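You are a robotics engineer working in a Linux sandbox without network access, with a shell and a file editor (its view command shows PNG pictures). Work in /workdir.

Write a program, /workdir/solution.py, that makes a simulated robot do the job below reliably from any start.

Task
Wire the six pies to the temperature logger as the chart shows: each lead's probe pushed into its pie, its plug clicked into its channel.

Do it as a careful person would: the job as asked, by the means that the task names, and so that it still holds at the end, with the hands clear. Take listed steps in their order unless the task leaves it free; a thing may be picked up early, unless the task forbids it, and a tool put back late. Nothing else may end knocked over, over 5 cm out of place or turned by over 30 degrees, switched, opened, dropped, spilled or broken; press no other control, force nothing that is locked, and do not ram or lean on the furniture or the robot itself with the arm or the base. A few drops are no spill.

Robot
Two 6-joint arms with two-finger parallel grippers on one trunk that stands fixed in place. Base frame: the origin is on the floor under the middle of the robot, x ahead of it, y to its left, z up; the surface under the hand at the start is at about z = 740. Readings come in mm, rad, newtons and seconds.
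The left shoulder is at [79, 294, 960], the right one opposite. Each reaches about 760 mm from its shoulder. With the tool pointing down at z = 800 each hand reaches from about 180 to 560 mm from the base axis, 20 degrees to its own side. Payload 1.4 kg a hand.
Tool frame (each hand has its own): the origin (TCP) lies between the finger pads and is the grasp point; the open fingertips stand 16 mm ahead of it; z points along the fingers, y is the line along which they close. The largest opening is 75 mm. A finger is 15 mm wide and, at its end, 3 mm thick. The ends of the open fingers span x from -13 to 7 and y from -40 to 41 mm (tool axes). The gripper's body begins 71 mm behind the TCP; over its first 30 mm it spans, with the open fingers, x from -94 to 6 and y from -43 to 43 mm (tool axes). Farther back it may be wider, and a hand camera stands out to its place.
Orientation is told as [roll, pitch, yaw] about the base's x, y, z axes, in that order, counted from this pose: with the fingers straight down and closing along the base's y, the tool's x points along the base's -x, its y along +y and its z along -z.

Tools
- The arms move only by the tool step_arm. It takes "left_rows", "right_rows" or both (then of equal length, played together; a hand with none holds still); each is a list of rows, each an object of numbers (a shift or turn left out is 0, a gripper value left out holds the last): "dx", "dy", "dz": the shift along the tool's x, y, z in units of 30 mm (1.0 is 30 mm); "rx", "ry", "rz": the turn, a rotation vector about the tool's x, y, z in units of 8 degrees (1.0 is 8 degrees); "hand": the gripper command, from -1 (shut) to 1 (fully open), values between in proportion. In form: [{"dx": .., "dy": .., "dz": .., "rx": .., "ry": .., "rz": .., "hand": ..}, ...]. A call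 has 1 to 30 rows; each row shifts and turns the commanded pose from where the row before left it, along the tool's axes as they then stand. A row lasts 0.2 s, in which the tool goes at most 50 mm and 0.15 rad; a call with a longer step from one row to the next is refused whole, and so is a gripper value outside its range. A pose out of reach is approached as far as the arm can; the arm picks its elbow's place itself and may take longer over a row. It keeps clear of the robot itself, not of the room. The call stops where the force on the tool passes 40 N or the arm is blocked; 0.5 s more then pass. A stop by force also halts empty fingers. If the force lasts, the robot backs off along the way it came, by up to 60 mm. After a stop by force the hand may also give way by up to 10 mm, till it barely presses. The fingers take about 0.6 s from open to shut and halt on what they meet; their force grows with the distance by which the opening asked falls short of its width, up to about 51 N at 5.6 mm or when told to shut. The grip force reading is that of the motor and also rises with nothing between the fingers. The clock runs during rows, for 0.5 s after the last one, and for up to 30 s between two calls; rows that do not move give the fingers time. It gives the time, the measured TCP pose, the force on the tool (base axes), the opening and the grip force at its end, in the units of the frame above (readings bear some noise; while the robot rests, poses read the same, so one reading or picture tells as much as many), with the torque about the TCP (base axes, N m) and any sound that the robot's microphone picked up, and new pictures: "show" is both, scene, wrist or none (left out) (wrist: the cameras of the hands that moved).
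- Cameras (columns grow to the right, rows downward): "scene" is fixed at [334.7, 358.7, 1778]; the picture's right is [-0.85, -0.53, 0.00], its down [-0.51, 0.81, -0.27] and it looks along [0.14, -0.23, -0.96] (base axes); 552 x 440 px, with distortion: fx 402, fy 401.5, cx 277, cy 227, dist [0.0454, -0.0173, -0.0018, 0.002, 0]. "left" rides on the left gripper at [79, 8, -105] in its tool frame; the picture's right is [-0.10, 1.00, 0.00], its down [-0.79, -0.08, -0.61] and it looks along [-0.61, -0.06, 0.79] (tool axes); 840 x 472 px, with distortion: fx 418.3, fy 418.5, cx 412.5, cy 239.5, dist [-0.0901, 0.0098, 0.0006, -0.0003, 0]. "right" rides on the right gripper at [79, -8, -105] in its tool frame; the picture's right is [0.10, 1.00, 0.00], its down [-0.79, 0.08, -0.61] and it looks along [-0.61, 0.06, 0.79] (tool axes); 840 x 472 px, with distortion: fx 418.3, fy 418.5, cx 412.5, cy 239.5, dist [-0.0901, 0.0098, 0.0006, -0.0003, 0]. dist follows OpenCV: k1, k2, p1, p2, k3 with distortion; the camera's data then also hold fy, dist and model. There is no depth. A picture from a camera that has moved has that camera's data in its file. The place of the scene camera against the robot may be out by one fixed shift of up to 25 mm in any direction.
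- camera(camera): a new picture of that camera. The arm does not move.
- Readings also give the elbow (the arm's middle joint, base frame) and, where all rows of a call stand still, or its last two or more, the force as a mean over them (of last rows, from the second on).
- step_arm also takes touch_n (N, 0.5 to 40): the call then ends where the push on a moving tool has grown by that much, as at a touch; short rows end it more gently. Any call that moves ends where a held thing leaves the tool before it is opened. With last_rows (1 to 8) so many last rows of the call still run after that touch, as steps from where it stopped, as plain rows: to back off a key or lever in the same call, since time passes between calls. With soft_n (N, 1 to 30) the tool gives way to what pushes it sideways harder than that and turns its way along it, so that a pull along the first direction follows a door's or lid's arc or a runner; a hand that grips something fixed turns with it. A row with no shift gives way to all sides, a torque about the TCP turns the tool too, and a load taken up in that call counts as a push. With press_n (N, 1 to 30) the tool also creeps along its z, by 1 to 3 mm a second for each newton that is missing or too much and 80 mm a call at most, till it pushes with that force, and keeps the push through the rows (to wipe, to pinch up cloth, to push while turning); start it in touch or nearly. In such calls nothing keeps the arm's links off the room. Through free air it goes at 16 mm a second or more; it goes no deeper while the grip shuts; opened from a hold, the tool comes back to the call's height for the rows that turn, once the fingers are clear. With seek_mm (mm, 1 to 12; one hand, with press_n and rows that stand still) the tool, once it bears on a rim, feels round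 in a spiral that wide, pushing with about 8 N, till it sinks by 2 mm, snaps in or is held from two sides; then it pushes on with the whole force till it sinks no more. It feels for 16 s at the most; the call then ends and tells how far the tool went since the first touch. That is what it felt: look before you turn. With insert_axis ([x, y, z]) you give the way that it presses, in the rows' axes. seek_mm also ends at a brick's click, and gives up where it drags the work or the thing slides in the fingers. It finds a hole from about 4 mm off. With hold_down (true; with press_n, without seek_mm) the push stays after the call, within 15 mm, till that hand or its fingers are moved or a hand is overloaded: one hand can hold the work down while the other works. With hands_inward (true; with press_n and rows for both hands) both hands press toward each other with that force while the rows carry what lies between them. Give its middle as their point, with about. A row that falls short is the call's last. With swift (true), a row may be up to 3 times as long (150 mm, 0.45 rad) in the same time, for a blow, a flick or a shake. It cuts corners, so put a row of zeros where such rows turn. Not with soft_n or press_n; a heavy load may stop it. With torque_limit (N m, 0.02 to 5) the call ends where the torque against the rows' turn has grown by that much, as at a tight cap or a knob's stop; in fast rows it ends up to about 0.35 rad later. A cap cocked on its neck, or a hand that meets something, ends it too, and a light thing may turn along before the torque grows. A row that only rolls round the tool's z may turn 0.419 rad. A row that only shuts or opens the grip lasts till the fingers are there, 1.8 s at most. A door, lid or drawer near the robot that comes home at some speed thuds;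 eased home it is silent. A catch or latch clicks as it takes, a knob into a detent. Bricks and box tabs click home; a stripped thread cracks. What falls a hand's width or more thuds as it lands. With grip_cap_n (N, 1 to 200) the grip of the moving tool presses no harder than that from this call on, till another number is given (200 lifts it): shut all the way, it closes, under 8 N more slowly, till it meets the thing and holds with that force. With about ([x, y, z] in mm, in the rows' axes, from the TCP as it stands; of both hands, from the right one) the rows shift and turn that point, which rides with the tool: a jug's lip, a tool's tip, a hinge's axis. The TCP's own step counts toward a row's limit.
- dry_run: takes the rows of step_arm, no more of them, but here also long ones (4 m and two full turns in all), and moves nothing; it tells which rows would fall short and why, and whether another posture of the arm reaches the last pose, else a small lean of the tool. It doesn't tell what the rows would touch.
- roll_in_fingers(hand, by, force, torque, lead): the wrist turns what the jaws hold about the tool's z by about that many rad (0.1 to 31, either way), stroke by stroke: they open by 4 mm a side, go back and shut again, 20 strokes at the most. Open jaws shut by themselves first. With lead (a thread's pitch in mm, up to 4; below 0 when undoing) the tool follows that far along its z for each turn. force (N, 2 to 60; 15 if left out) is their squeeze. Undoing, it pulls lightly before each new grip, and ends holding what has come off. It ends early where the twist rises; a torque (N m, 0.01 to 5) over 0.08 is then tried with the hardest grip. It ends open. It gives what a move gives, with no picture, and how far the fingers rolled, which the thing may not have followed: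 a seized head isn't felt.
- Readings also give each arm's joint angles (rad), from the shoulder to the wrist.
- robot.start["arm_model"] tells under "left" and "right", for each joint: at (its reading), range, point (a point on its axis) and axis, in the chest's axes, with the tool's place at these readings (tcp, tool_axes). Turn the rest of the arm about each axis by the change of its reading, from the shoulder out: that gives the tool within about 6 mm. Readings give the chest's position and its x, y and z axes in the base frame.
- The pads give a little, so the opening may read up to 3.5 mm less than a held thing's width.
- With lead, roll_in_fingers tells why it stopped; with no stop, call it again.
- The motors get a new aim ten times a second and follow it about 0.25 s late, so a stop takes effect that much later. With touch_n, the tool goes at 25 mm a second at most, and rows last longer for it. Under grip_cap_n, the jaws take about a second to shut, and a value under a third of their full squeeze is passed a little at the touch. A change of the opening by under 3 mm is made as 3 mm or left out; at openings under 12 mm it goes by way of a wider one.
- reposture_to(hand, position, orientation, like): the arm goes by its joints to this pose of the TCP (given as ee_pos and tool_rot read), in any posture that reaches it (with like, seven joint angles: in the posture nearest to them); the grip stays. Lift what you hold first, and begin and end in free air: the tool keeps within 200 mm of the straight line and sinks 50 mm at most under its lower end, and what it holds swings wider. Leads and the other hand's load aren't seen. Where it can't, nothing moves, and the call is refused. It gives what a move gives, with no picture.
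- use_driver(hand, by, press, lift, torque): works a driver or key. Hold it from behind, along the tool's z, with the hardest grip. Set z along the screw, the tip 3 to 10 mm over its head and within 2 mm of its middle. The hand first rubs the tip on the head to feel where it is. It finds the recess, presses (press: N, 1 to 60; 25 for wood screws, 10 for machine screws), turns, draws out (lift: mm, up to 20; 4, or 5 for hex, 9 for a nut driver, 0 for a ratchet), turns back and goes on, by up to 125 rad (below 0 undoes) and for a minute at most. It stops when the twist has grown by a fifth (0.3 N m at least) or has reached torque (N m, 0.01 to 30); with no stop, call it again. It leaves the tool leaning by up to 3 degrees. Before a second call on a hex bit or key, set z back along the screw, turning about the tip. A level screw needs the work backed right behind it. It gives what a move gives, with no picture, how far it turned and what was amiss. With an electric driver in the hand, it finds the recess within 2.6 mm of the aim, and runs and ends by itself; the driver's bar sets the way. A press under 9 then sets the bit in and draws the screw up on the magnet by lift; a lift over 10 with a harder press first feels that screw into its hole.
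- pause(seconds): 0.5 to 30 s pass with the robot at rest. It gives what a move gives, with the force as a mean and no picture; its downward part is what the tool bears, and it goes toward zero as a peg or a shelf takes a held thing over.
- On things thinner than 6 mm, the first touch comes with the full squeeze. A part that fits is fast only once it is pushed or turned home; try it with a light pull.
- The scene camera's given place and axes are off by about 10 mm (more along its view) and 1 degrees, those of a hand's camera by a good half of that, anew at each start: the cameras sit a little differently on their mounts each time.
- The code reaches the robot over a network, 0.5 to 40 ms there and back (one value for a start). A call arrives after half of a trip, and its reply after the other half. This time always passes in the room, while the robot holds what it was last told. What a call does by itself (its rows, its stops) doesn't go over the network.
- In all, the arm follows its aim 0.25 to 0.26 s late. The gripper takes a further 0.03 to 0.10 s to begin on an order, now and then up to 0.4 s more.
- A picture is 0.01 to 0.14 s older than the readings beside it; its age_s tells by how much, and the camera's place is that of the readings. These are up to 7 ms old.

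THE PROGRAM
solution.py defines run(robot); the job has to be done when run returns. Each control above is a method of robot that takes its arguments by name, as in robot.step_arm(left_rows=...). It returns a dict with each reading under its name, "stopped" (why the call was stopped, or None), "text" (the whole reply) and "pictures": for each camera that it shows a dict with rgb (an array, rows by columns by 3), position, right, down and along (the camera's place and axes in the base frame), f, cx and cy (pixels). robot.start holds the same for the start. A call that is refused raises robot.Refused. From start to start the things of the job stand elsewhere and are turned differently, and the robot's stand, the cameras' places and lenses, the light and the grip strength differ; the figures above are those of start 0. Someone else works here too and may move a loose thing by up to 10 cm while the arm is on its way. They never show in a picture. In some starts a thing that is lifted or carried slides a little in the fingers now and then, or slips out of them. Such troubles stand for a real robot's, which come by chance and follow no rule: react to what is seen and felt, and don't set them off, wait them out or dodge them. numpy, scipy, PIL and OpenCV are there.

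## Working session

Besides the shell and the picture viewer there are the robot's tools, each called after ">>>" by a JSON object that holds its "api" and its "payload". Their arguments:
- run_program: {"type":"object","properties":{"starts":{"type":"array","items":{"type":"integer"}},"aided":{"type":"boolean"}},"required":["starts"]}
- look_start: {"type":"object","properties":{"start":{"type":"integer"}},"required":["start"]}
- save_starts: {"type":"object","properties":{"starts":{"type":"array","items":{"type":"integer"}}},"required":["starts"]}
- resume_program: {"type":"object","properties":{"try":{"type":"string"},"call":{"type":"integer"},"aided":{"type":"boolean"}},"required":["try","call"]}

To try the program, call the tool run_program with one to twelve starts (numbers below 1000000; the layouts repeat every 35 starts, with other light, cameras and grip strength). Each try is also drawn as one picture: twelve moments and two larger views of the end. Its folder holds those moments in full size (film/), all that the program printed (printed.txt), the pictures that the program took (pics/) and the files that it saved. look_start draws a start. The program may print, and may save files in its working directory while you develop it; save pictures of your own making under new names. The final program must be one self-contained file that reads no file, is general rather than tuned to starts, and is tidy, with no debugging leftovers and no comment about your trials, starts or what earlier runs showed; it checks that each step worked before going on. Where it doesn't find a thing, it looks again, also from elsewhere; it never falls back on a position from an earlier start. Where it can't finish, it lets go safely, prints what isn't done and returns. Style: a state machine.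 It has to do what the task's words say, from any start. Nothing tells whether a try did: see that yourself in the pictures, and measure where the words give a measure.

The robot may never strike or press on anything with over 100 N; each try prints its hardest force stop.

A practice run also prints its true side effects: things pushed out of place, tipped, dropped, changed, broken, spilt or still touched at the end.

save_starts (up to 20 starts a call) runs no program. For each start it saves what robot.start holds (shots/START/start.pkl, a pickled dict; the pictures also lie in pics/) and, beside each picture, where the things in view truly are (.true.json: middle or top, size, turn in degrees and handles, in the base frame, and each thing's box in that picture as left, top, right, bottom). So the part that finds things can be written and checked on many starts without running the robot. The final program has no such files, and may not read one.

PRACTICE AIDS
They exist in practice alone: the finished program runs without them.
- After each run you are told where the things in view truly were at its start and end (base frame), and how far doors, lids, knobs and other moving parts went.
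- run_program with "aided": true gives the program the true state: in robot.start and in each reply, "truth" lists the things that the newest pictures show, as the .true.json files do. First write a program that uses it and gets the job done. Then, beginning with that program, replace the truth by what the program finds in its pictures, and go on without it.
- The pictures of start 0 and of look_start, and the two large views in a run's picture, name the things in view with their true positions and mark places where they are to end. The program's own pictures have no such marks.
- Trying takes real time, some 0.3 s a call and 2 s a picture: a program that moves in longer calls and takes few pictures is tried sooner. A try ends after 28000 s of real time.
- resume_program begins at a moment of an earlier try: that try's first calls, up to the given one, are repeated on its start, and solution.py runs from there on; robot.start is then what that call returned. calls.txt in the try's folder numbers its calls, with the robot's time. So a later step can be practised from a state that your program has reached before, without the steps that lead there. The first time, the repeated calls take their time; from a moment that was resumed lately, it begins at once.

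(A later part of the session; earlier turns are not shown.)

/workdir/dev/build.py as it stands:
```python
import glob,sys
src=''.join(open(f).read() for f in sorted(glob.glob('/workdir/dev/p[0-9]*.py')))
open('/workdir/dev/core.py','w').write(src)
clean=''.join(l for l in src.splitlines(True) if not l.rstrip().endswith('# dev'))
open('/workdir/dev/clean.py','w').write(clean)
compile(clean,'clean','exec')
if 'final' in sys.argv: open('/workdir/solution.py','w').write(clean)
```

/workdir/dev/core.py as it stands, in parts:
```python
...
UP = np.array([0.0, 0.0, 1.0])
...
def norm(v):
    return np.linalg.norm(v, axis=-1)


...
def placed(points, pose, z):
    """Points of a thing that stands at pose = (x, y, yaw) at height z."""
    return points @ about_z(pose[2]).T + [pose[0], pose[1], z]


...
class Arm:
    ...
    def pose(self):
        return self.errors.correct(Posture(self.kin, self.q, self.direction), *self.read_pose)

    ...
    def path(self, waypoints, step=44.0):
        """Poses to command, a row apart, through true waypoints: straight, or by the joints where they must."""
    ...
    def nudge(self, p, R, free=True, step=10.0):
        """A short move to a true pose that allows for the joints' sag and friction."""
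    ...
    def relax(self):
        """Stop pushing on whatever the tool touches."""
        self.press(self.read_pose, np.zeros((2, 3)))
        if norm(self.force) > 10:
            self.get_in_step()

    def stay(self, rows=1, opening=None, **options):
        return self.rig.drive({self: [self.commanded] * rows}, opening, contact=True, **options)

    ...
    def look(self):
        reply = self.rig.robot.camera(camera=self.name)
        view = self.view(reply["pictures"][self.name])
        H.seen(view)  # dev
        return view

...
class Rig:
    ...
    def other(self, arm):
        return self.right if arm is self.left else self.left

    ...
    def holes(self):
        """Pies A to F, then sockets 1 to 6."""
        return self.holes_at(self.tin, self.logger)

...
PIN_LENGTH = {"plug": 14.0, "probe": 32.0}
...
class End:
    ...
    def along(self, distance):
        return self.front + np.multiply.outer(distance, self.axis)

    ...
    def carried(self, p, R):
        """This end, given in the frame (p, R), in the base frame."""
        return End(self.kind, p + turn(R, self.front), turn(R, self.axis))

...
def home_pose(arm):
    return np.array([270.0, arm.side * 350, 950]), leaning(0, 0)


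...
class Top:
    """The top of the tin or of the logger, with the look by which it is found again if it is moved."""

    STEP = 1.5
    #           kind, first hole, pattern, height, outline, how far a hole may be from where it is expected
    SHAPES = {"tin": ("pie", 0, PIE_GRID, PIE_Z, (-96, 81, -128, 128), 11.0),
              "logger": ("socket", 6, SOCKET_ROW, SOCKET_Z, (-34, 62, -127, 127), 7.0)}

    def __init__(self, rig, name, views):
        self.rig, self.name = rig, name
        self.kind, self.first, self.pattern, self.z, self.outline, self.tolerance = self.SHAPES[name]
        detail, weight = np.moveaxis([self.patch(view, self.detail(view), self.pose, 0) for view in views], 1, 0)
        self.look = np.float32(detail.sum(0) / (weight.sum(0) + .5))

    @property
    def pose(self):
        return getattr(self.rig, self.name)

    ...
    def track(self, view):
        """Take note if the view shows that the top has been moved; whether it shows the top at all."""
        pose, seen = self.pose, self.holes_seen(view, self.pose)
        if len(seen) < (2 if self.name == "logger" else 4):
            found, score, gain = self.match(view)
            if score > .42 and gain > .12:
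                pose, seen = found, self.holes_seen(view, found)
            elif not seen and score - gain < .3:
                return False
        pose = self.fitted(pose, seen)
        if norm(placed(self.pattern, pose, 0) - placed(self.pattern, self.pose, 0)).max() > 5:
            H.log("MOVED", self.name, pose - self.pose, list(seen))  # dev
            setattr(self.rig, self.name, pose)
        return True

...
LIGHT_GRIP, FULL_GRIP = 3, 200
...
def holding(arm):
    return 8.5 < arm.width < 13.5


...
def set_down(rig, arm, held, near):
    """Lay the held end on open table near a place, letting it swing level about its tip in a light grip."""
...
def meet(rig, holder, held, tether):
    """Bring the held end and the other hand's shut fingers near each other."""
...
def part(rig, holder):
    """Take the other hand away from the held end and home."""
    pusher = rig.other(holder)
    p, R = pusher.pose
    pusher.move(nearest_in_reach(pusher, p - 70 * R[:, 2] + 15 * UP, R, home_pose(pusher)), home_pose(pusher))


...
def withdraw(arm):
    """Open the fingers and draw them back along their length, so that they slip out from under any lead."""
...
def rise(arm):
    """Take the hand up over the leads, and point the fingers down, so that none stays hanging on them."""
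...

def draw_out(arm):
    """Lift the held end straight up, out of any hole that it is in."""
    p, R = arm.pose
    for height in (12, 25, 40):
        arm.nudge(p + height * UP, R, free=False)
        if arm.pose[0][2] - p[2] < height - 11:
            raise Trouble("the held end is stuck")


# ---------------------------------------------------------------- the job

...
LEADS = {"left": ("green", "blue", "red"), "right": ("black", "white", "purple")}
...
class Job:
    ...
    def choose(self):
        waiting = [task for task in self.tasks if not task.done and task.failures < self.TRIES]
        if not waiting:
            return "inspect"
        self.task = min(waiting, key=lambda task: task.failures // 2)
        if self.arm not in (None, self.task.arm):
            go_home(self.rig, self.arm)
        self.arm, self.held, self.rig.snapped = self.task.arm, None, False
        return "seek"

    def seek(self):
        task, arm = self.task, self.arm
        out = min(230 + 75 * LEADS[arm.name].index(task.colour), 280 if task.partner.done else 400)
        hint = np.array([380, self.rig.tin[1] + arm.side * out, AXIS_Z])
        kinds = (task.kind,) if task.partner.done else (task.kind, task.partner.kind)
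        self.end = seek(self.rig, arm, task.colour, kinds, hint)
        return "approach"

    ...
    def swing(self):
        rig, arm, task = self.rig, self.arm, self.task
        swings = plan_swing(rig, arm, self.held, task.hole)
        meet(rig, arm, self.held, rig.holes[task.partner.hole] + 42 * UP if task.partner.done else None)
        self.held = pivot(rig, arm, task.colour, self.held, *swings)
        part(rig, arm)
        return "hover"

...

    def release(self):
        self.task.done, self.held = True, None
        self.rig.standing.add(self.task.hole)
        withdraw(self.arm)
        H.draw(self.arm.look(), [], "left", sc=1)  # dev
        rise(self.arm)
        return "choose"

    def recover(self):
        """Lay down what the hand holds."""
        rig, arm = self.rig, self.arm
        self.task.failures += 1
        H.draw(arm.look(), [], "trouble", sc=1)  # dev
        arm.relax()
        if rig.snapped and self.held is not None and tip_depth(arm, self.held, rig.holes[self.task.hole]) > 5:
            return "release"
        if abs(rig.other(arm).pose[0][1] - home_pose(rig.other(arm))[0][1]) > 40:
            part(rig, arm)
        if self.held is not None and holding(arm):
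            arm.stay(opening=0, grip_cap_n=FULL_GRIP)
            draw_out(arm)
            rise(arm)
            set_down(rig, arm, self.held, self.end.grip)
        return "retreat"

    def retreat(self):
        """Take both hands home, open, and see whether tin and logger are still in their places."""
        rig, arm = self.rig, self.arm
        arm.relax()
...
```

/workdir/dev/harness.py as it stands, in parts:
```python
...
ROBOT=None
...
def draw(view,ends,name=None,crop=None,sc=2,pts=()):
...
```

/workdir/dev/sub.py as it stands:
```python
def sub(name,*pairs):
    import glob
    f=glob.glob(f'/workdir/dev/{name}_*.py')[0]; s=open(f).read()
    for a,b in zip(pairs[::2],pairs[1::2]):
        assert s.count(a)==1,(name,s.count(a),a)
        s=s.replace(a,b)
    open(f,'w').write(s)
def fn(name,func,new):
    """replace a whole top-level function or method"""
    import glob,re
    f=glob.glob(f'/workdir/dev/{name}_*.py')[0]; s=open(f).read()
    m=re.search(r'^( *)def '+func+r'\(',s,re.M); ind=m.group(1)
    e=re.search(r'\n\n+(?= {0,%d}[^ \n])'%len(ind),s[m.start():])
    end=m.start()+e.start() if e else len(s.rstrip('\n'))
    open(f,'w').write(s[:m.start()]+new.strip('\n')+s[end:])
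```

```bash
cd /workdir; cat > /tmp/e5.py <<'EOF'
import sys; sys.path.insert(0,'/workdir/dev')
from sub import *
sub('p4','(-34, 62, -127, 127), 7.0)}','(-34, 62, -127, 127), 10.0)}',
 'placed(self.pattern, self.pose, 0)).max() > 5:','placed(self.pattern, self.pose, 0)).max() > 8:')
fn('p7','draw_out','''
def draw_out(arm):
    """Lift the held end straight up, out of any hole that it is in; whether it came."""
    p, R = arm.pose
    for height in (12, 25, 40):
        arm.nudge(p + height * UP, R, free=False)
        if arm.pose[0][2] - p[2] < height - 11:
            return False
    return True
''')
fn('p8','recover','''
    def recover(self):
        """Lay down what the hand holds, or leave it where it is if it is fast in its hole."""
        rig, arm, task = self.rig, self.arm, self.task
        task.failures += 1
        H.draw(arm.look(), [], "trouble", sc=1)  # dev
        arm.relax()
        if abs(rig.other(arm).pose[0][1] - home_pose(rig.other(arm))[0][1]) > 40:
            part(rig, arm)
        if self.held is None or not holding(arm):
            return "retreat"
        arm.stay(opening=0, grip_cap_n=FULL_GRIP)
        entered = norm(self.held.carried(*arm.pose).along(PIN_LENGTH[task.kind] / 2) - rig.holes[task.hole]) < 18
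        if entered and (rig.snapped or not draw_out(arm)):
            arm.relax()
            return "release"
        rise(arm)
        set_down(rig, arm, self.held, self.end.grip)
        return "retreat"
''')
fn('p8','release','''
    def release(self):
        self.task.done, self.held = self.rig.snapped, None
        self.rig.standing.add(self.task.hole)
        withdraw(self.arm)
        H.draw(self.arm.look(), [], "left", sc=1)  # dev
        rise(self.arm)
        return "choose"
''')
sub('p8','if not task.done and task.failures < self.TRIES]','if task.hole not in self.rig.standing and task.failures < self.TRIES]',
'''        out = min(230 + 75 * LEADS[arm.name].index(task.colour), 280 if task.partner.done else 400)
''','''        last = task.partner.hole in self.rig.standing
        out = min(230 + 75 * LEADS[arm.name].index(task.colour), 280 if last else 400)
''','kinds = (task.kind,) if task.partner.done else','kinds = (task.kind,) if last else',
'''        meet(rig, arm, self.held, rig.holes[task.partner.hole] + 42 * UP if task.partner.done else None)
''','''        tether = rig.holes[task.partner.hole] + 42 * UP if task.partner.hole in rig.standing else None
        meet(rig, arm, self.held, tether)
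''')
EOF
python3 /tmp/e5.py && python3 dev/build.py && sed -n '/^class Job/,$p' dev/p8_job.py | sed -n '1,45p'
cat > solution.py <<'EOF'
import sys; sys.path.insert(0,'/workdir/dev')
from core import *
import harness as H
H.STOP=lambda job: job.state=='choose' and (sum(t.failures for t in job.tasks)>=5 or H.ROBOT.t>1050)
EOF
```

```text
class Job:
    """The state machine. Each state is a method that returns the name of the next one."""

    TRIES = 4
    AFTER_TROUBLE = {"survey": "finish", "release": "retreat", "recover": "retreat", "retreat": "choose",
                     "inspect": "finish", "finish": None}

    def __init__(self, robot):
        self.rig = Rig(robot)
        self.tasks = []
        self.state = "survey"
        self.task = self.arm = self.end = self.held = self.landing = self.stance = self.hole = None

    def run(self):
        while self.state:
            H.state(self)  # dev
            try:
                self.state = getattr(self, self.state)()
            except (Trouble, self.rig.robot.Refused) as trouble:
                print("%s: %s" % (self.state, trouble))
                H.log("TROUBLE", trouble)  # dev
                self.state = self.AFTER_TROUBLE.get(self.state, "recover")

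    def survey(self):
        rig = self.rig
        survey(rig)
        across = np.r_[PIE_GRID[:, 1], SOCKET_ROW[:, 1]]
        for arm in sorted(rig.arms, key=lambda arm: arm.side * rig.tin[1]):
            for colour in LEADS[arm.name]:
                probe, plug = Task(arm, colour, "probe"), Task(arm, colour, "plug")
                probe.partner, plug.partner = plug, probe
                self.tasks += sorted((probe, plug), key=lambda task: -arm.side * across[task.hole])
        # A lead that starts in the middle of the tin has the longest way over it, and so goes first.
        self.tasks.sort(key=lambda task: min(-task.arm.side * across[end.hole] for end in (task, task.partner)) < 0)
        return "choose"

    def choose(self):
        waiting = [task for task in self.tasks if task.hole not in self.rig.standing and task.failures < self.TRIES]
        if not waiting:
            return "inspect"
        self.task = min(waiting, key=lambda task: task.failures // 2)
        if self.arm not in (None, self.task.arm):
            go_home(self.rig, self.arm)
        self.arm, self.held, self.rig.snapped = self.task.arm, None, False
        return "seek"
```

>>> {"api": "run_program", "payload": {"starts": [35,41,45,46,47,48,50,51,56,61,62,69], "aided": true}}

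```text
start 35: the program ran to its end; ended at 954 s after 1005 calls; force stops 0; side effects: none; picture: runs/027_start35/film.png
truly, at the start (base frame, mm): red lead middle [533.0, 528.0, 743.0]; red probe middle [404.0, 489.0, 746.0], turned -65.0 degrees; red plug middle [426.0, 457.0, 746.0], turned -65.0 degrees; blue lead middle [609.0, 324.0, 743.0]; blue probe middle [493.0, 390.0, 746.0], turned -112.0 degrees; blue plug middle [485.0, 353.0, 746.0], turned -112.0 degrees; green lead middle [584.0, 234.0, 743.0]; green probe middle [461.0, 289.0, 746.0], turned -106.0 degrees; green plug middle [457.0, 250.0, 746.0], turned -106.0 degrees; black lead middle [498.0, -160.0, 743.0]; black probe middle [372.0, -112.0, 746.0], turned -103.0 degrees; black plug middle [370.0, -150.0, 746.0], turned -103.0 degrees; white lead middle [580.0, -225.0, 743.0]; white probe middle [446.0, -222.0, 746.0], turned -83.0 degrees; white plug middle [456.0, -260.0, 746.0], turned -83.0 degrees; purple lead middle [537.0, -385.0, 743.0]
truly, at the end (base frame, mm): red lead middle [533.0, 528.0, 743.0]; red plug middle [426.0, 457.0, 746.0], turned -65.0 degrees; blue lead middle [609.0, 324.0, 743.0]; blue probe middle [493.0, 390.0, 746.0], turned -112.0 degrees; blue plug middle [485.0, 353.0, 746.0], turned -112.0 degrees; green lead middle [575.0, 286.0, 745.0]; green probe middle [434.0, 301.0, 746.0], turned -89.0 degrees; green plug middle [460.0, 282.0, 747.0], turned -93.0 degrees; black lead middle [574.0, 80.0, 826.0]; black probe middle [468.0, 78.0, 798.0], turned -120.0 degrees; black plug middle [555.0, 125.0, 807.0], turned -54.0 degrees; white lead middle [492.0, 86.0, 840.0]; white probe middle [379.0, 4.0, 798.0], turned -60.0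 degrees; white plug middle [563.0, 53.0, 807.0], turned -27.0 degrees; purple lead middle [504.0, -68.0, 784.0]; purple probe middle [461.0, -3.0, 798.0], turned 113.0 degrees
enter: the tip does not find its hole
hover: the logger is not where it was
enter: the tip does not find its hole
enter: the tip does not find its hole
swing: the right arm has not followed its commands
not done: the purple plug, the green plug, the green probe, the blue probe, the blue plug, the red probe, the red plug

start 41: the program ran to its end; ended at 919 s after 1005 calls; force stops 0; side effects: none; picture: runs/027_start41/film.png
truly, at the start (base frame, mm): red lead middle [476.0, 477.0, 747.0]; red probe middle [350.0, 519.0, 746.0], turned -101.0 degrees; red plug middle [348.0, 480.0, 746.0], turned -102.0 degrees; blue lead middle [560.0, 497.0, 743.0]; blue probe middle [436.0, 446.0, 746.0], turned -60.0 degrees; blue plug middle [461.0, 417.0, 746.0], turned -60.0 degrees; green lead middle [467.0, 415.0, 743.0]; green probe middle [343.0, 362.0, 746.0], turned -59.0 degrees; green plug middle [368.0, 333.0, 746.0], turned -58.0 degrees; black lead middle [616.0, -80.0, 743.0]; black probe middle [483.0, -89.0, 746.0], turned -80.0 degrees; black plug middle [495.0, -125.0, 746.0], turned -80.0 degrees; white lead middle [632.0, -158.0, 743.0]; white probe middle [500.0, -186.0, 746.0], turned -68.0 degrees; white plug middle [520.0, -219.0, 746.0], turned -68.0 degrees; purple lead middle [508.0, -251.0, 742.0]
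truly, at the end (base frame, mm): red lead middle [513.0, 182.0, 841.0]; red probe middle [394.0, 185.0, 798.0], turned -93.0 degrees; red plug middle [581.0, 146.0, 807.0], turned -112.0 degrees; blue lead middle [547.0, 250.0, 828.0]; blue probe middle [476.0, 189.0, 802.0], turned -119.0 degrees; blue plug middle [458.0, 235.0, 749.0], turned -67.0 degrees; green lead middle [495.0, 205.0, 817.0]; green probe middle [398.0, 104.0, 798.0], turned 108.0 degrees; green plug middle [578.0, 218.0, 807.0], turned -82.0 degrees; black lead middle [523.0, 197.0, 821.0]; black probe middle [480.0, 108.0, 798.0], turned -59.0 degrees; black plug middle [580.0, 182.0, 807.0], turned 30.0 degrees; white lead middle [506.0, 114.0, 828.0]; white probe middle [402.0, 22.0, 798.0], turned -61.0 degrees; white plug middle [583.0, 110.0, 807.0], turned 22.0 degrees; purple lead middle [568.0, -16.0, 824.0]
swing: a pose is out of the left arm's reach
seek: the blue plug is not found
seek: the blue plug is not found
seek: the blue plug is not found
seek: the blue plug is not found
not done: the blue plug

start 45: the program ran to its end; ended at 1040 s after 1174 calls; force stops 4, the hardest at 44 N; side effects: none; picture: runs/027_start45/film.png
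truly, at the start (base frame, mm): red lead middle [430.0, 549.0, 743.0]; red probe middle [296.0, 533.0, 746.0], turned -75.0 degrees; red plug middle [312.0, 498.0, 746.0], turned -75.0 degrees; blue lead middle [583.0, 425.0, 744.0]; blue probe middle [443.0, 440.0, 746.0], turned -87.0 degrees; blue plug middle [465.0, 405.0, 746.0], turned -95.0 degrees; green lead middle [506.0, 376.0, 743.0]; green probe middle [375.0, 390.0, 746.0], turned -88.0 degrees; green plug middle [378.0, 352.0, 746.0], turned -86.0 degrees; black lead middle [464.0, -61.0, 743.0]; black probe middle [333.0, -89.0, 746.0], turned -69.0 degrees; black plug middle [353.0, -123.0, 746.0], turned -69.0 degrees; white lead middle [583.0, -205.0, 743.0]; white probe middle [455.0, -166.0, 746.0], turned -98.0 degrees; white plug middle [455.0, -205.0, 746.0], turned -98.0 degrees; purple lead middle [544.0, -283.0, 743.0]
truly, at the end (base frame, mm): red lead middle [472.0, 187.0, 841.0]; red probe middle [351.0, 219.0, 798.0], turned -111.0 degrees; red plug middle [532.0, 182.0, 807.0], turned -139.0 degrees; blue lead middle [514.0, 189.0, 828.0]; blue probe middle [433.0, 216.0, 798.0], turned -122.0 degrees; blue plug middle [533.0, 111.0, 810.0], turned -102.0 degrees; green lead middle [466.0, 146.0, 810.0]; green probe middle [349.0, 137.0, 798.0], turned -118.0 degrees; green plug middle [444.0, 266.0, 746.0], turned 34.0 degrees; black lead middle [530.0, 202.0, 830.0]; black probe middle [430.0, 134.0, 798.0], turned -52.0 degrees; black plug middle [531.0, 218.0, 807.0], turned -63.0 degrees; white lead middle [454.0, 139.0, 821.0]; white plug middle [533.0, 146.0, 807.0], turned -30.0 degrees; purple lead middle [511.0, 35.0, 806.0]; purple probe middle [427.0, 52.0, 798.0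], turned -128.0 degrees
hover: the hand has no room over the hole
push: the green plug does not snap in
enter: the tip does not find its hole
not done: the green plug

start 46: the program ran to its end; ended at 829 s after 900 calls; force stops 2, the hardest at 53 N; side effects: none; picture: runs/027_start46/film.png
truly, at the start (base frame, mm): red lead middle [447.0, 508.0, 743.0]; red probe middle [317.0, 476.0, 746.0], turned -68.0 degrees; red plug middle [337.0, 443.0, 746.0], turned -68.0 degrees; blue lead middle [442.0, 279.0, 743.0]; blue probe middle [329.0, 343.0, 746.0], turned -120.0 degrees; blue plug middle [315.0, 307.0, 746.0], turned -120.0 degrees; green lead middle [549.0, 191.0, 743.0]; green probe middle [429.0, 236.0, 746.0], turned -114.0 degrees; green plug middle [419.0, 199.0, 746.0], turned -114.0 degrees; black lead middle [512.0, -219.0, 742.0]; black probe middle [420.0, -198.0, 746.0], turned -104.0 degrees; black plug middle [416.0, -237.0, 746.0], turned -104.0 degrees; white lead middle [379.0, -239.0, 743.0]; white probe middle [266.0, -167.0, 746.0], turned -114.0 degrees; white plug middle [256.0, -205.0, 746.0], turned -114.0 degrees; purple lead middle [542.0, -317.0, 743.0]
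truly, at the end (base frame, mm): red lead middle [373.0, 112.0, 835.0]; red probe middle [274.0, 97.0, 798.0], turned 173.0 degrees; red plug middle [429.0, 100.0, 807.0], turned 46.0 degrees; blue lead middle [443.0, 102.0, 834.0]; blue probe middle [356.0, 100.0, 801.0], turned -110.0 degrees; blue plug middle [437.0, 28.0, 807.0], turned -9.0 degrees; green lead middle [374.0, 60.0, 844.0]; green probe middle [277.0, 15.0, 798.0], turned 169.0 degrees; green plug middle [421.0, 171.0, 807.0], turned -98.0 degrees; black lead middle [384.0, 134.0, 837.0]; black probe middle [359.0, 19.0, 798.0], turned -53.0 degrees; black plug middle [425.0, 136.0, 807.0], turned 4.0 degrees; white lead middle [374.0, 16.0, 826.0]; white probe middle [281.0, -67.0, 798.0], turned -18.0 degrees; white plug middle [433.0, 64.0, 807.0], turned 0.0 degrees; purple lead middle [451.0, -72.0, 829.0]
all six pies are wired

start 47: the program ran to its end; ended at 1103 s after 1212 calls; force stops 0; side effects: none; picture: runs/027_start47/film.png
truly, at the start (base frame, mm): red lead middle [474.0, 350.0, 743.0]; red probe middle [359.0, 439.0, 746.0], turned -122.0 degrees; red plug middle [364.0, 391.0, 746.0], turned -125.0 degrees; blue lead middle [487.0, 319.0, 744.0]; blue probe middle [358.0, 350.0, 746.0], turned -95.0 degrees; blue plug middle [358.0, 313.0, 746.0], turned -99.0 degrees; green lead middle [483.0, 187.0, 743.0]; green probe middle [373.0, 264.0, 746.0], turned -117.0 degrees; green plug middle [362.0, 227.0, 746.0], turned -117.0 degrees; black lead middle [652.0, -192.0, 742.0]; black probe middle [535.0, -177.0, 746.0], turned -71.0 degrees; black plug middle [553.0, -212.0, 746.0], turned -71.0 degrees; white lead middle [464.0, -174.0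, 742.0]; white probe middle [339.0, -154.0, 746.0], turned -58.0 degrees; white plug middle [364.0, -183.0, 746.0], turned -58.0 degrees; purple lead middle [575.0, -448.0, 743.0]
truly, at the end (base frame, mm): red lead middle [525.0, 87.0, 836.0]; red plug middle [590.0, 45.0, 807.0], turned -139.0 degrees; blue lead middle [566.0, 63.0, 835.0]; blue probe middle [483.0, 120.0, 798.0], turned -99.0 degrees; blue plug middle [585.0, -27.0, 807.0], turned 124.0 degrees; green lead middle [508.0, 123.0, 826.0]; green probe middle [399.0, 40.0, 798.0], turned -164.0 degrees; green plug middle [595.0, 117.0, 807.0], turned -86.0 degrees; black lead middle [567.0, 118.0, 823.0]; black probe middle [481.0, 38.0, 798.0], turned -57.0 degrees; black plug middle [592.0, 81.0, 807.0], turned -32.0 degrees; white lead middle [528.0, -27.0, 829.0]; white probe middle [397.0, -42.0, 798.0], turned -62.0 degrees; white plug middle [587.0, 9.0, 807.0], turned -50.0 degrees; purple lead middle [545.0, -58.0, 821.0]; purple probe middle [479.0, -44.0, 798.0], turned -103.0 degrees
push: the black plug does not snap in
enter: the tip does not find its hole
all six pies are wired

start 48: the program ran to its end; ended at 1064 s after 1167 calls; force stops 5, the hardest at 49 N; side effects: none; picture: runs/027_start48/film.png
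truly, at the start (base frame, mm): red lead middle [372.0, 471.0, 743.0]; red probe middle [250.0, 527.0, 746.0], turned -106.0 degrees; red plug middle [245.0, 489.0, 746.0], turned -106.0 degrees; blue lead middle [511.0, 408.0, 744.0]; blue probe middle [385.0, 449.0, 746.0], turned -97.0 degrees; blue plug middle [383.0, 414.0, 746.0], turned -99.0 degrees; green lead middle [447.0, 378.0, 743.0]; green probe middle [316.0, 349.0, 746.0], turned -69.0 degrees; green plug middle [336.0, 316.0, 746.0], turned -69.0 degrees; black lead middle [449.0, -96.0, 743.0]; black probe middle [317.0, -74.0, 746.0], turned -91.0 degrees; black plug middle [322.0, -111.0, 746.0], turned -89.0 degrees; white lead middle [421.0, -134.0, 743.0]; white probe middle [290.0, -163.0, 746.0], turned -69.0 degrees; white plug middle [310.0, -196.0, 746.0], turned -69.0 degrees; purple lead middle [497.0, -276.0, 743.0]
truly, at the end (base frame, mm): red lead middle [363.0, 230.0, 797.0]; red probe middle [303.0, 172.0, 798.0], turned -122.0 degrees; blue lead middle [480.0, 137.0, 841.0]; blue probe middle [385.0, 173.0, 798.0], turned -127.0 degrees; blue plug middle [485.0, 82.0, 807.0], turned -13.0 degrees; green lead middle [370.0, 145.0, 810.0]; green probe middle [305.0, 90.0, 798.0], turned 26.0 degrees; black lead middle [444.0, 93.0, 814.0]; black probe middle [387.0, 91.0, 798.0], turned -54.0 degrees; black plug middle [481.0, 190.0, 807.0], turned -54.0 degrees; white lead middle [420.0, 46.0, 807.0]; white probe middle [306.0, 8.0, 798.0], turned 7.0 degrees; white plug middle [484.0, 118.0, 807.0], turned 52.0 degrees; purple lead middle [475.0, -3.0, 808.0]; purple probe middle [388.0, 9.0, 798.0], turned 173.0 degrees; purple plug middle [486.0, 46.0, 807.0], turned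 -69.0 degrees
push: the white probe does not snap in
swing: the held white plug is not seen from the side
push: the green plug does not snap in
push: the green plug does not snap in
not done: the green plug, the red plug

start 50: the program ran to its end; ended at 841 s after 910 calls; force stops 0; side effects: none; picture: runs/027_start50/film.png
truly, at the start (base frame, mm): red lead middle [542.0, 354.0, 743.0]; red probe middle [424.0, 418.0, 746.0], turned -110.0 degrees; red plug middle [417.0, 380.0, 746.0], turned -110.0 degrees; blue lead middle [419.0, 281.0, 743.0]; blue probe middle [300.0, 343.0, 746.0], turned -109.0 degrees; blue plug middle [293.0, 305.0, 746.0], turned -109.0 degrees; green lead middle [521.0, 197.0, 743.0]; green probe middle [413.0, 272.0, 746.0], turned -123.0 degrees; green plug middle [398.0, 237.0, 746.0], turned -123.0 degrees; black lead middle [566.0, -195.0, 743.0]; black probe middle [432.0, -208.0, 746.0], turned -76.0 degrees; black plug middle [447.0, -243.0, 746.0], turned -76.0 degrees; white lead middle [457.0, -297.0, 743.0]; white probe middle [324.0, -282.0, 746.0], turned -88.0 degrees; white plug middle [331.0, -320.0, 746.0], turned -88.0 degrees; purple lead middle [522.0, -483.0, 743.0]
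truly, at the end (base frame, mm): red lead middle [453.0, 68.0, 833.0]; red probe middle [329.0, 86.0, 798.0], turned -114.0 degrees; red plug middle [522.0, 38.0, 807.0], turned -45.0 degrees; blue lead middle [496.0, 52.0, 834.0]; blue probe middle [411.0, 93.0, 798.0], turned -105.0 degrees; blue plug middle [522.0, -34.0, 807.0], turned -101.0 degrees; green lead middle [436.0, 98.0, 827.0]; green probe middle [336.0, 5.0, 798.0], turned -178.0 degrees; green plug middle [522.0, 110.0, 807.0], turned -84.0 degrees; black lead middle [465.0, 107.0, 812.0]; black probe middle [417.0, 11.0, 798.0], turned -58.0 degrees; black plug middle [522.0, 74.0, 807.0], turned -23.0 degrees; white lead middle [446.0, -23.0, 826.0]; white probe middle [342.0, -77.0, 798.0], turned -53.0 degrees; white plug middle [522.0, 2.0, 807.0], turned 111.0 degrees; purple lead middle [503.0, -87.0, 803.0]
all six pies are wired

start 51: the program ran to its end; ended at 1071 s after 1182 calls; force stops 4, the hardest at 50 N; side effects: none; picture: runs/027_start51/film.png
truly, at the start (base frame, mm): red lead middle [526.0, 412.0, 743.0]; red probe middle [393.0, 397.0, 746.0], turned -76.0 degrees; red plug middle [408.0, 362.0, 746.0], turned -76.0 degrees; blue lead middle [506.0, 307.0, 743.0]; blue probe middle [373.0, 328.0, 746.0], turned -91.0 degrees; blue plug middle [379.0, 290.0, 746.0], turned -91.0 degrees; green lead middle [488.0, 131.0, 743.0]; green probe middle [383.0, 203.0, 746.0], turned -128.0 degrees; green plug middle [364.0, 169.0, 746.0], turned -128.0 degrees; black lead middle [483.0, -208.0, 744.0]; black probe middle [347.0, -206.0, 746.0], turned -71.0 degrees; black plug middle [365.0, -240.0, 746.0], turned -71.0 degrees; white lead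 middle [382.0, -225.0, 743.0]; white probe middle [249.0, -245.0, 746.0], turned -73.0 degrees; white plug middle [266.0, -280.0, 746.0], turned -73.0 degrees; purple lead middle [381.0, -463.0, 743.0]
truly, at the end (base frame, mm): red lead middle [407.0, 11.0, 833.0]; red plug middle [476.0, -15.0, 810.0], turned 44.0 degrees; blue lead middle [446.0, -22.0, 820.0]; blue probe middle [367.0, 52.0, 798.0], turned -115.0 degrees; blue plug middle [469.0, -86.0, 807.0], turned -117.0 degrees; green lead middle [420.0, 35.0, 830.0]; green probe middle [288.0, -32.0, 798.0], turned -134.0 degrees; green plug middle [481.0, 57.0, 807.0], turned -102.0 degrees; black lead middle [453.0, 47.0, 817.0]; black probe middle [370.0, -30.0, 798.0], turned -56.0 degrees; black plug middle [478.0, 21.0, 807.0], turned -52.0 degrees; white lead middle [408.0, -58.0, 822.0]; white probe middle [290.0, -114.0, 798.0], turned -28.0 degrees; white plug middle [472.0, -50.0, 807.0], turned 5.0 degrees; purple lead middle [509.0, -169.0, 783.0]; purple probe middle [366.0, -239.0, 746.0], turned -60.0 degrees
push: the green probe does not snap in
enter: the tip does not find its hole
not done: the purple probe

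start 56: the program ran to its end; ended at 839 s after 910 calls; force stops 3, the hardest at 45 N; side effects: none; picture: runs/027_start56/film.png
truly, at the start (base frame, mm): red lead middle [471.0, 456.0, 743.0]; red probe middle [337.0, 448.0, 746.0], turned -78.0 degrees; red plug middle [351.0, 412.0, 746.0], turned -78.0 degrees; blue lead middle [560.0, 405.0, 743.0]; blue probe middle [440.0, 345.0, 746.0], turned -55.0 degrees; blue plug middle [467.0, 317.0, 746.0], turned -55.0 degrees; green lead middle [542.0, 242.0, 743.0]; green probe middle [408.0, 240.0, 746.0], turned -81.0 degrees; green plug middle [420.0, 204.0, 746.0], turned -81.0 degrees; black lead middle [586.0, -210.0, 742.0]; black probe middle [461.0, -186.0, 746.0], turned -84.0 degrees; black plug middle [470.0, -224.0, 746.0], turned -84.0 degrees; white lead middle [419.0, -199.0, 743.0]; white probe middle [290.0, -236.0, 746.0], turned -66.0 degrees; white plug middle [311.0, -268.0, 746.0], turned -66.0 degrees; purple lead middle [415.0, -331.0, 743.0]
truly, at the end (base frame, mm): red lead middle [463.0, 108.0, 832.0]; red probe middle [351.0, 115.0, 798.0], turned -137.0 degrees; red plug middle [529.0, 36.0, 807.0], turned -16.0 degrees; blue lead middle [514.0, 58.0, 838.0]; blue probe middle [433.0, 111.0, 798.0], turned -102.0 degrees; blue plug middle [530.0, -35.0, 807.0], turned -112.0 degrees; green lead middle [455.0, 26.0, 850.0]; green probe middle [347.0, 33.0, 798.0], turned 153.0 degrees; green plug middle [528.0, 108.0, 807.0], turned -116.0 degrees; black lead middle [524.0, 105.0, 841.0]; black probe middle [429.0, 30.0, 798.0], turned -60.0 degrees; black plug middle [529.0, 73.0, 807.0], turned -66.0 degrees; white lead middle [456.0,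 -10.0, 823.0]; white probe middle [343.0, -49.0, 798.0], turned -62.0 degrees; white plug middle [530.0, 0.0, 807.0], turned 110.0 degrees; purple lead middle [486.0, -52.0, 822.0]
all six pies are wired

start 61: the program ran to its end; ended at 830 s after 899 calls; force stops 1, the hardest at 40 N; side effects: none; picture: runs/027_start61/film.png
truly, at the start (base frame, mm): red lead middle [490.0, 449.0, 743.0]; red probe middle [369.0, 392.0, 746.0], turned -57.0 degrees; red plug middle [394.0, 364.0, 746.0], turned -57.0 degrees; blue lead middle [444.0, 293.0, 743.0]; blue probe middle [310.0, 292.0, 746.0], turned -82.0 degrees; blue plug middle [322.0, 256.0, 746.0], turned -82.0 degrees; green lead middle [511.0, 146.0, 743.0]; green probe middle [393.0, 205.0, 746.0], turned -114.0 degrees; green plug middle [383.0, 168.0, 746.0], turned -114.0 degrees; black lead middle [459.0, -241.0, 743.0]; black probe middle [325.0, -245.0, 746.0], turned -80.0 degrees; black plug middle [338.0, -282.0, 746.0], turned -80.0 degrees; white lead middle [579.0, -356.0, 743.0]; white probe middle [445.0, -342.0, 746.0], turned -88.0 degrees; white plug middle [453.0, -380.0, 746.0], turned -88.0 degrees; purple lead middle [419.0, -358.0, 743.0]
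truly, at the end (base frame, mm): red lead middle [464.0, 11.0, 832.0]; red probe middle [341.0, 37.0, 798.0], turned -115.0 degrees; red plug middle [522.0, -12.0, 807.0], turned -48.0 degrees; blue lead middle [497.0, -5.0, 825.0]; blue probe middle [423.0, 41.0, 798.0], turned -142.0 degrees; blue plug middle [522.0, -84.0, 807.0], turned -52.0 degrees; green lead middle [472.0, 1.0, 827.0]; green probe middle [345.0, -44.0, 798.0], turned 33.0 degrees; green plug middle [522.0, 60.0, 807.0], turned -98.0 degrees; black lead middle [519.0, 36.0, 832.0]; black probe middle [427.0, -41.0, 798.0], turned -64.0 degrees; black plug middle [522.0, 24.0, 807.0], turned -42.0 degrees; white lead middle [468.0, -70.0, 830.0]; white probe middle [349.0, -126.0, 798.0], turned -66.0 degrees; white plug middle [522.0, -48.0, 807.0], turned -47.0 degrees; purple lead middle [506.0, -136.0, 804.0]
all six pies are wired

start 62: the program ran to its end; ended at 919 s after 1012 calls; force stops 1, the hardest at 44 N; side effects: none; picture: runs/027_start62/film.png
truly, at the start (base frame, mm): red lead middle [504.0, 388.0, 743.0]; red probe middle [371.0, 408.0, 746.0], turned -90.0 degrees; red plug middle [377.0, 370.0, 746.0], turned -90.0 degrees; blue lead middle [411.0, 233.0, 743.0]; blue probe middle [291.0, 291.0, 746.0], turned -107.0 degrees; blue plug middle [284.0, 253.0, 746.0], turned -108.0 degrees; green lead middle [521.0, 230.0, 743.0]; green probe middle [404.0, 165.0, 746.0], turned -51.0 degrees; green plug middle [433.0, 138.0, 746.0], turned -52.0 degrees; black lead middle [440.0, -194.0, 743.0]; black probe middle [311.0, -238.0, 746.0], turned -56.0 degrees; black plug middle [338.0, -266.0, 746.0], turned -56.0 degrees; white lead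 middle [594.0, -337.0, 742.0]; white probe middle [483.0, -319.0, 746.0], turned -102.0 degrees; white plug middle [481.0, -358.0, 746.0], turned -102.0 degrees; purple lead middle [538.0, -432.0, 743.0]
truly, at the end (base frame, mm): red lead middle [453.0, 33.0, 840.0]; red probe middle [333.0, 37.0, 798.0], turned -116.0 degrees; red plug middle [530.0, -5.0, 807.0], turned 22.0 degrees; blue lead middle [518.0, 11.0, 835.0]; blue probe middle [415.0, 43.0, 801.0], turned -55.0 degrees; blue plug middle [534.0, -77.0, 807.0], turned -53.0 degrees; green lead middle [437.0, 41.0, 834.0]; green probe middle [340.0, -45.0, 798.0], turned 150.0 degrees; green plug middle [526.0, 66.0, 809.0], turned -97.0 degrees; black lead middle [506.0, 37.0, 834.0]; black probe middle [421.0, -38.0, 798.0], turned -62.0 degrees; black plug middle [528.0, 30.0, 807.0], turned 17.0 degrees; white lead middle [461.0, -59.0, 823.0]; white probe middle [347.0, -127.0, 798.0], turned -74.0 degrees; white plug middle [532.0, -41.0, 807.0], turned 54.0 degrees; purple lead middle [487.0, -106.0, 820.0]
push: the blue probe does not snap in
all six pies are wired

start 69: the program ran to its end; ended at 1086 s after 1163 calls; force stops 1, the hardest at 43 N; side effects: none; picture: runs/027_start69/film.png
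truly, at the start (base frame, mm): red lead middle [552.0, 550.0, 743.0]; red probe middle [418.0, 547.0, 746.0], turned -81.0 degrees; red plug middle [430.0, 511.0, 746.0], turned -81.0 degrees; blue lead middle [591.0, 349.0, 744.0]; blue probe middle [497.0, 442.0, 746.0], turned -126.0 degrees; blue plug middle [480.0, 408.0, 746.0], turned -126.0 degrees; green lead middle [568.0, 396.0, 743.0]; green probe middle [443.0, 347.0, 746.0], turned -60.0 degrees; green plug middle [468.0, 317.0, 746.0], turned -60.0 degrees; black lead middle [600.0, -124.0, 743.0]; black probe middle [470.0, -91.0, 746.0], turned -96.0 degrees; black plug middle [472.0, -129.0, 746.0], turned -96.0 degrees; white lead middle [423.0, -164.0, 743.0]; white probe middle [292.0, -136.0, 746.0], turned -94.0 degrees; white plug middle [296.0, -175.0, 746.0], turned -94.0 degrees; purple lead middle [624.0, -265.0, 743.0]
truly, at the end (base frame, mm): red lead middle [463.0, 154.0, 821.0]; red probe middle [345.0, 188.0, 798.0], turned -146.0 degrees; red plug middle [536.0, 127.0, 807.0], turned -116.0 degrees; blue lead middle [499.0, 268.0, 796.0]; blue probe middle [427.0, 188.0, 798.0], turned -92.0 degrees; green lead middle [447.0, 187.0, 831.0]; green probe middle [346.0, 106.0, 798.0], turned 130.0 degrees; green plug middle [542.0, 198.0, 807.0], turned -79.0 degrees; black lead middle [468.0, 192.0, 804.0]; black probe middle [428.0, 106.0, 798.0], turned -47.0 degrees; black plug middle [539.0, 162.0, 807.0], turned 4.0 degrees; white lead middle [462.0, 64.0, 808.0]; white probe middle [346.0, 24.0, 798.0], turned -53.0 degrees; white plug middle [533.0, 91.0, 807.0], turned -4.0 degrees; purple lead middle [486.0, 25.0, 821.0]; purple probe middle [428.0, 24.0, 798.0],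 turned -93.0 degrees
enter: the tip does not find its hole
enter: the tip does not find its hole
not done: the blue plug
```

```bash
cd /workdir; ls; ls runs | tail -15; wc -l dev/p*.py
```

```text
dev
o.png
old
old2
old3
pics
runs
shots
solution.py
start0
tmp
025_start8
025_start9
026_start3
027_start35
027_start41
027_start45
027_start46
027_start47
027_start48
027_start50
027_start51
027_start56
027_start61
027_start62
027_start69
  317 dev/p1_geom.py
  371 dev/p2_arm.py
  295 dev/p3_ends.py
  248 dev/p4_survey.py
  207 dev/p5_pick.py
  119 dev/p6_pivot.py
  195 dev/p7_insert.py
  170 dev/p8_job.py
   13 dev/plot.py
 1935 total
```

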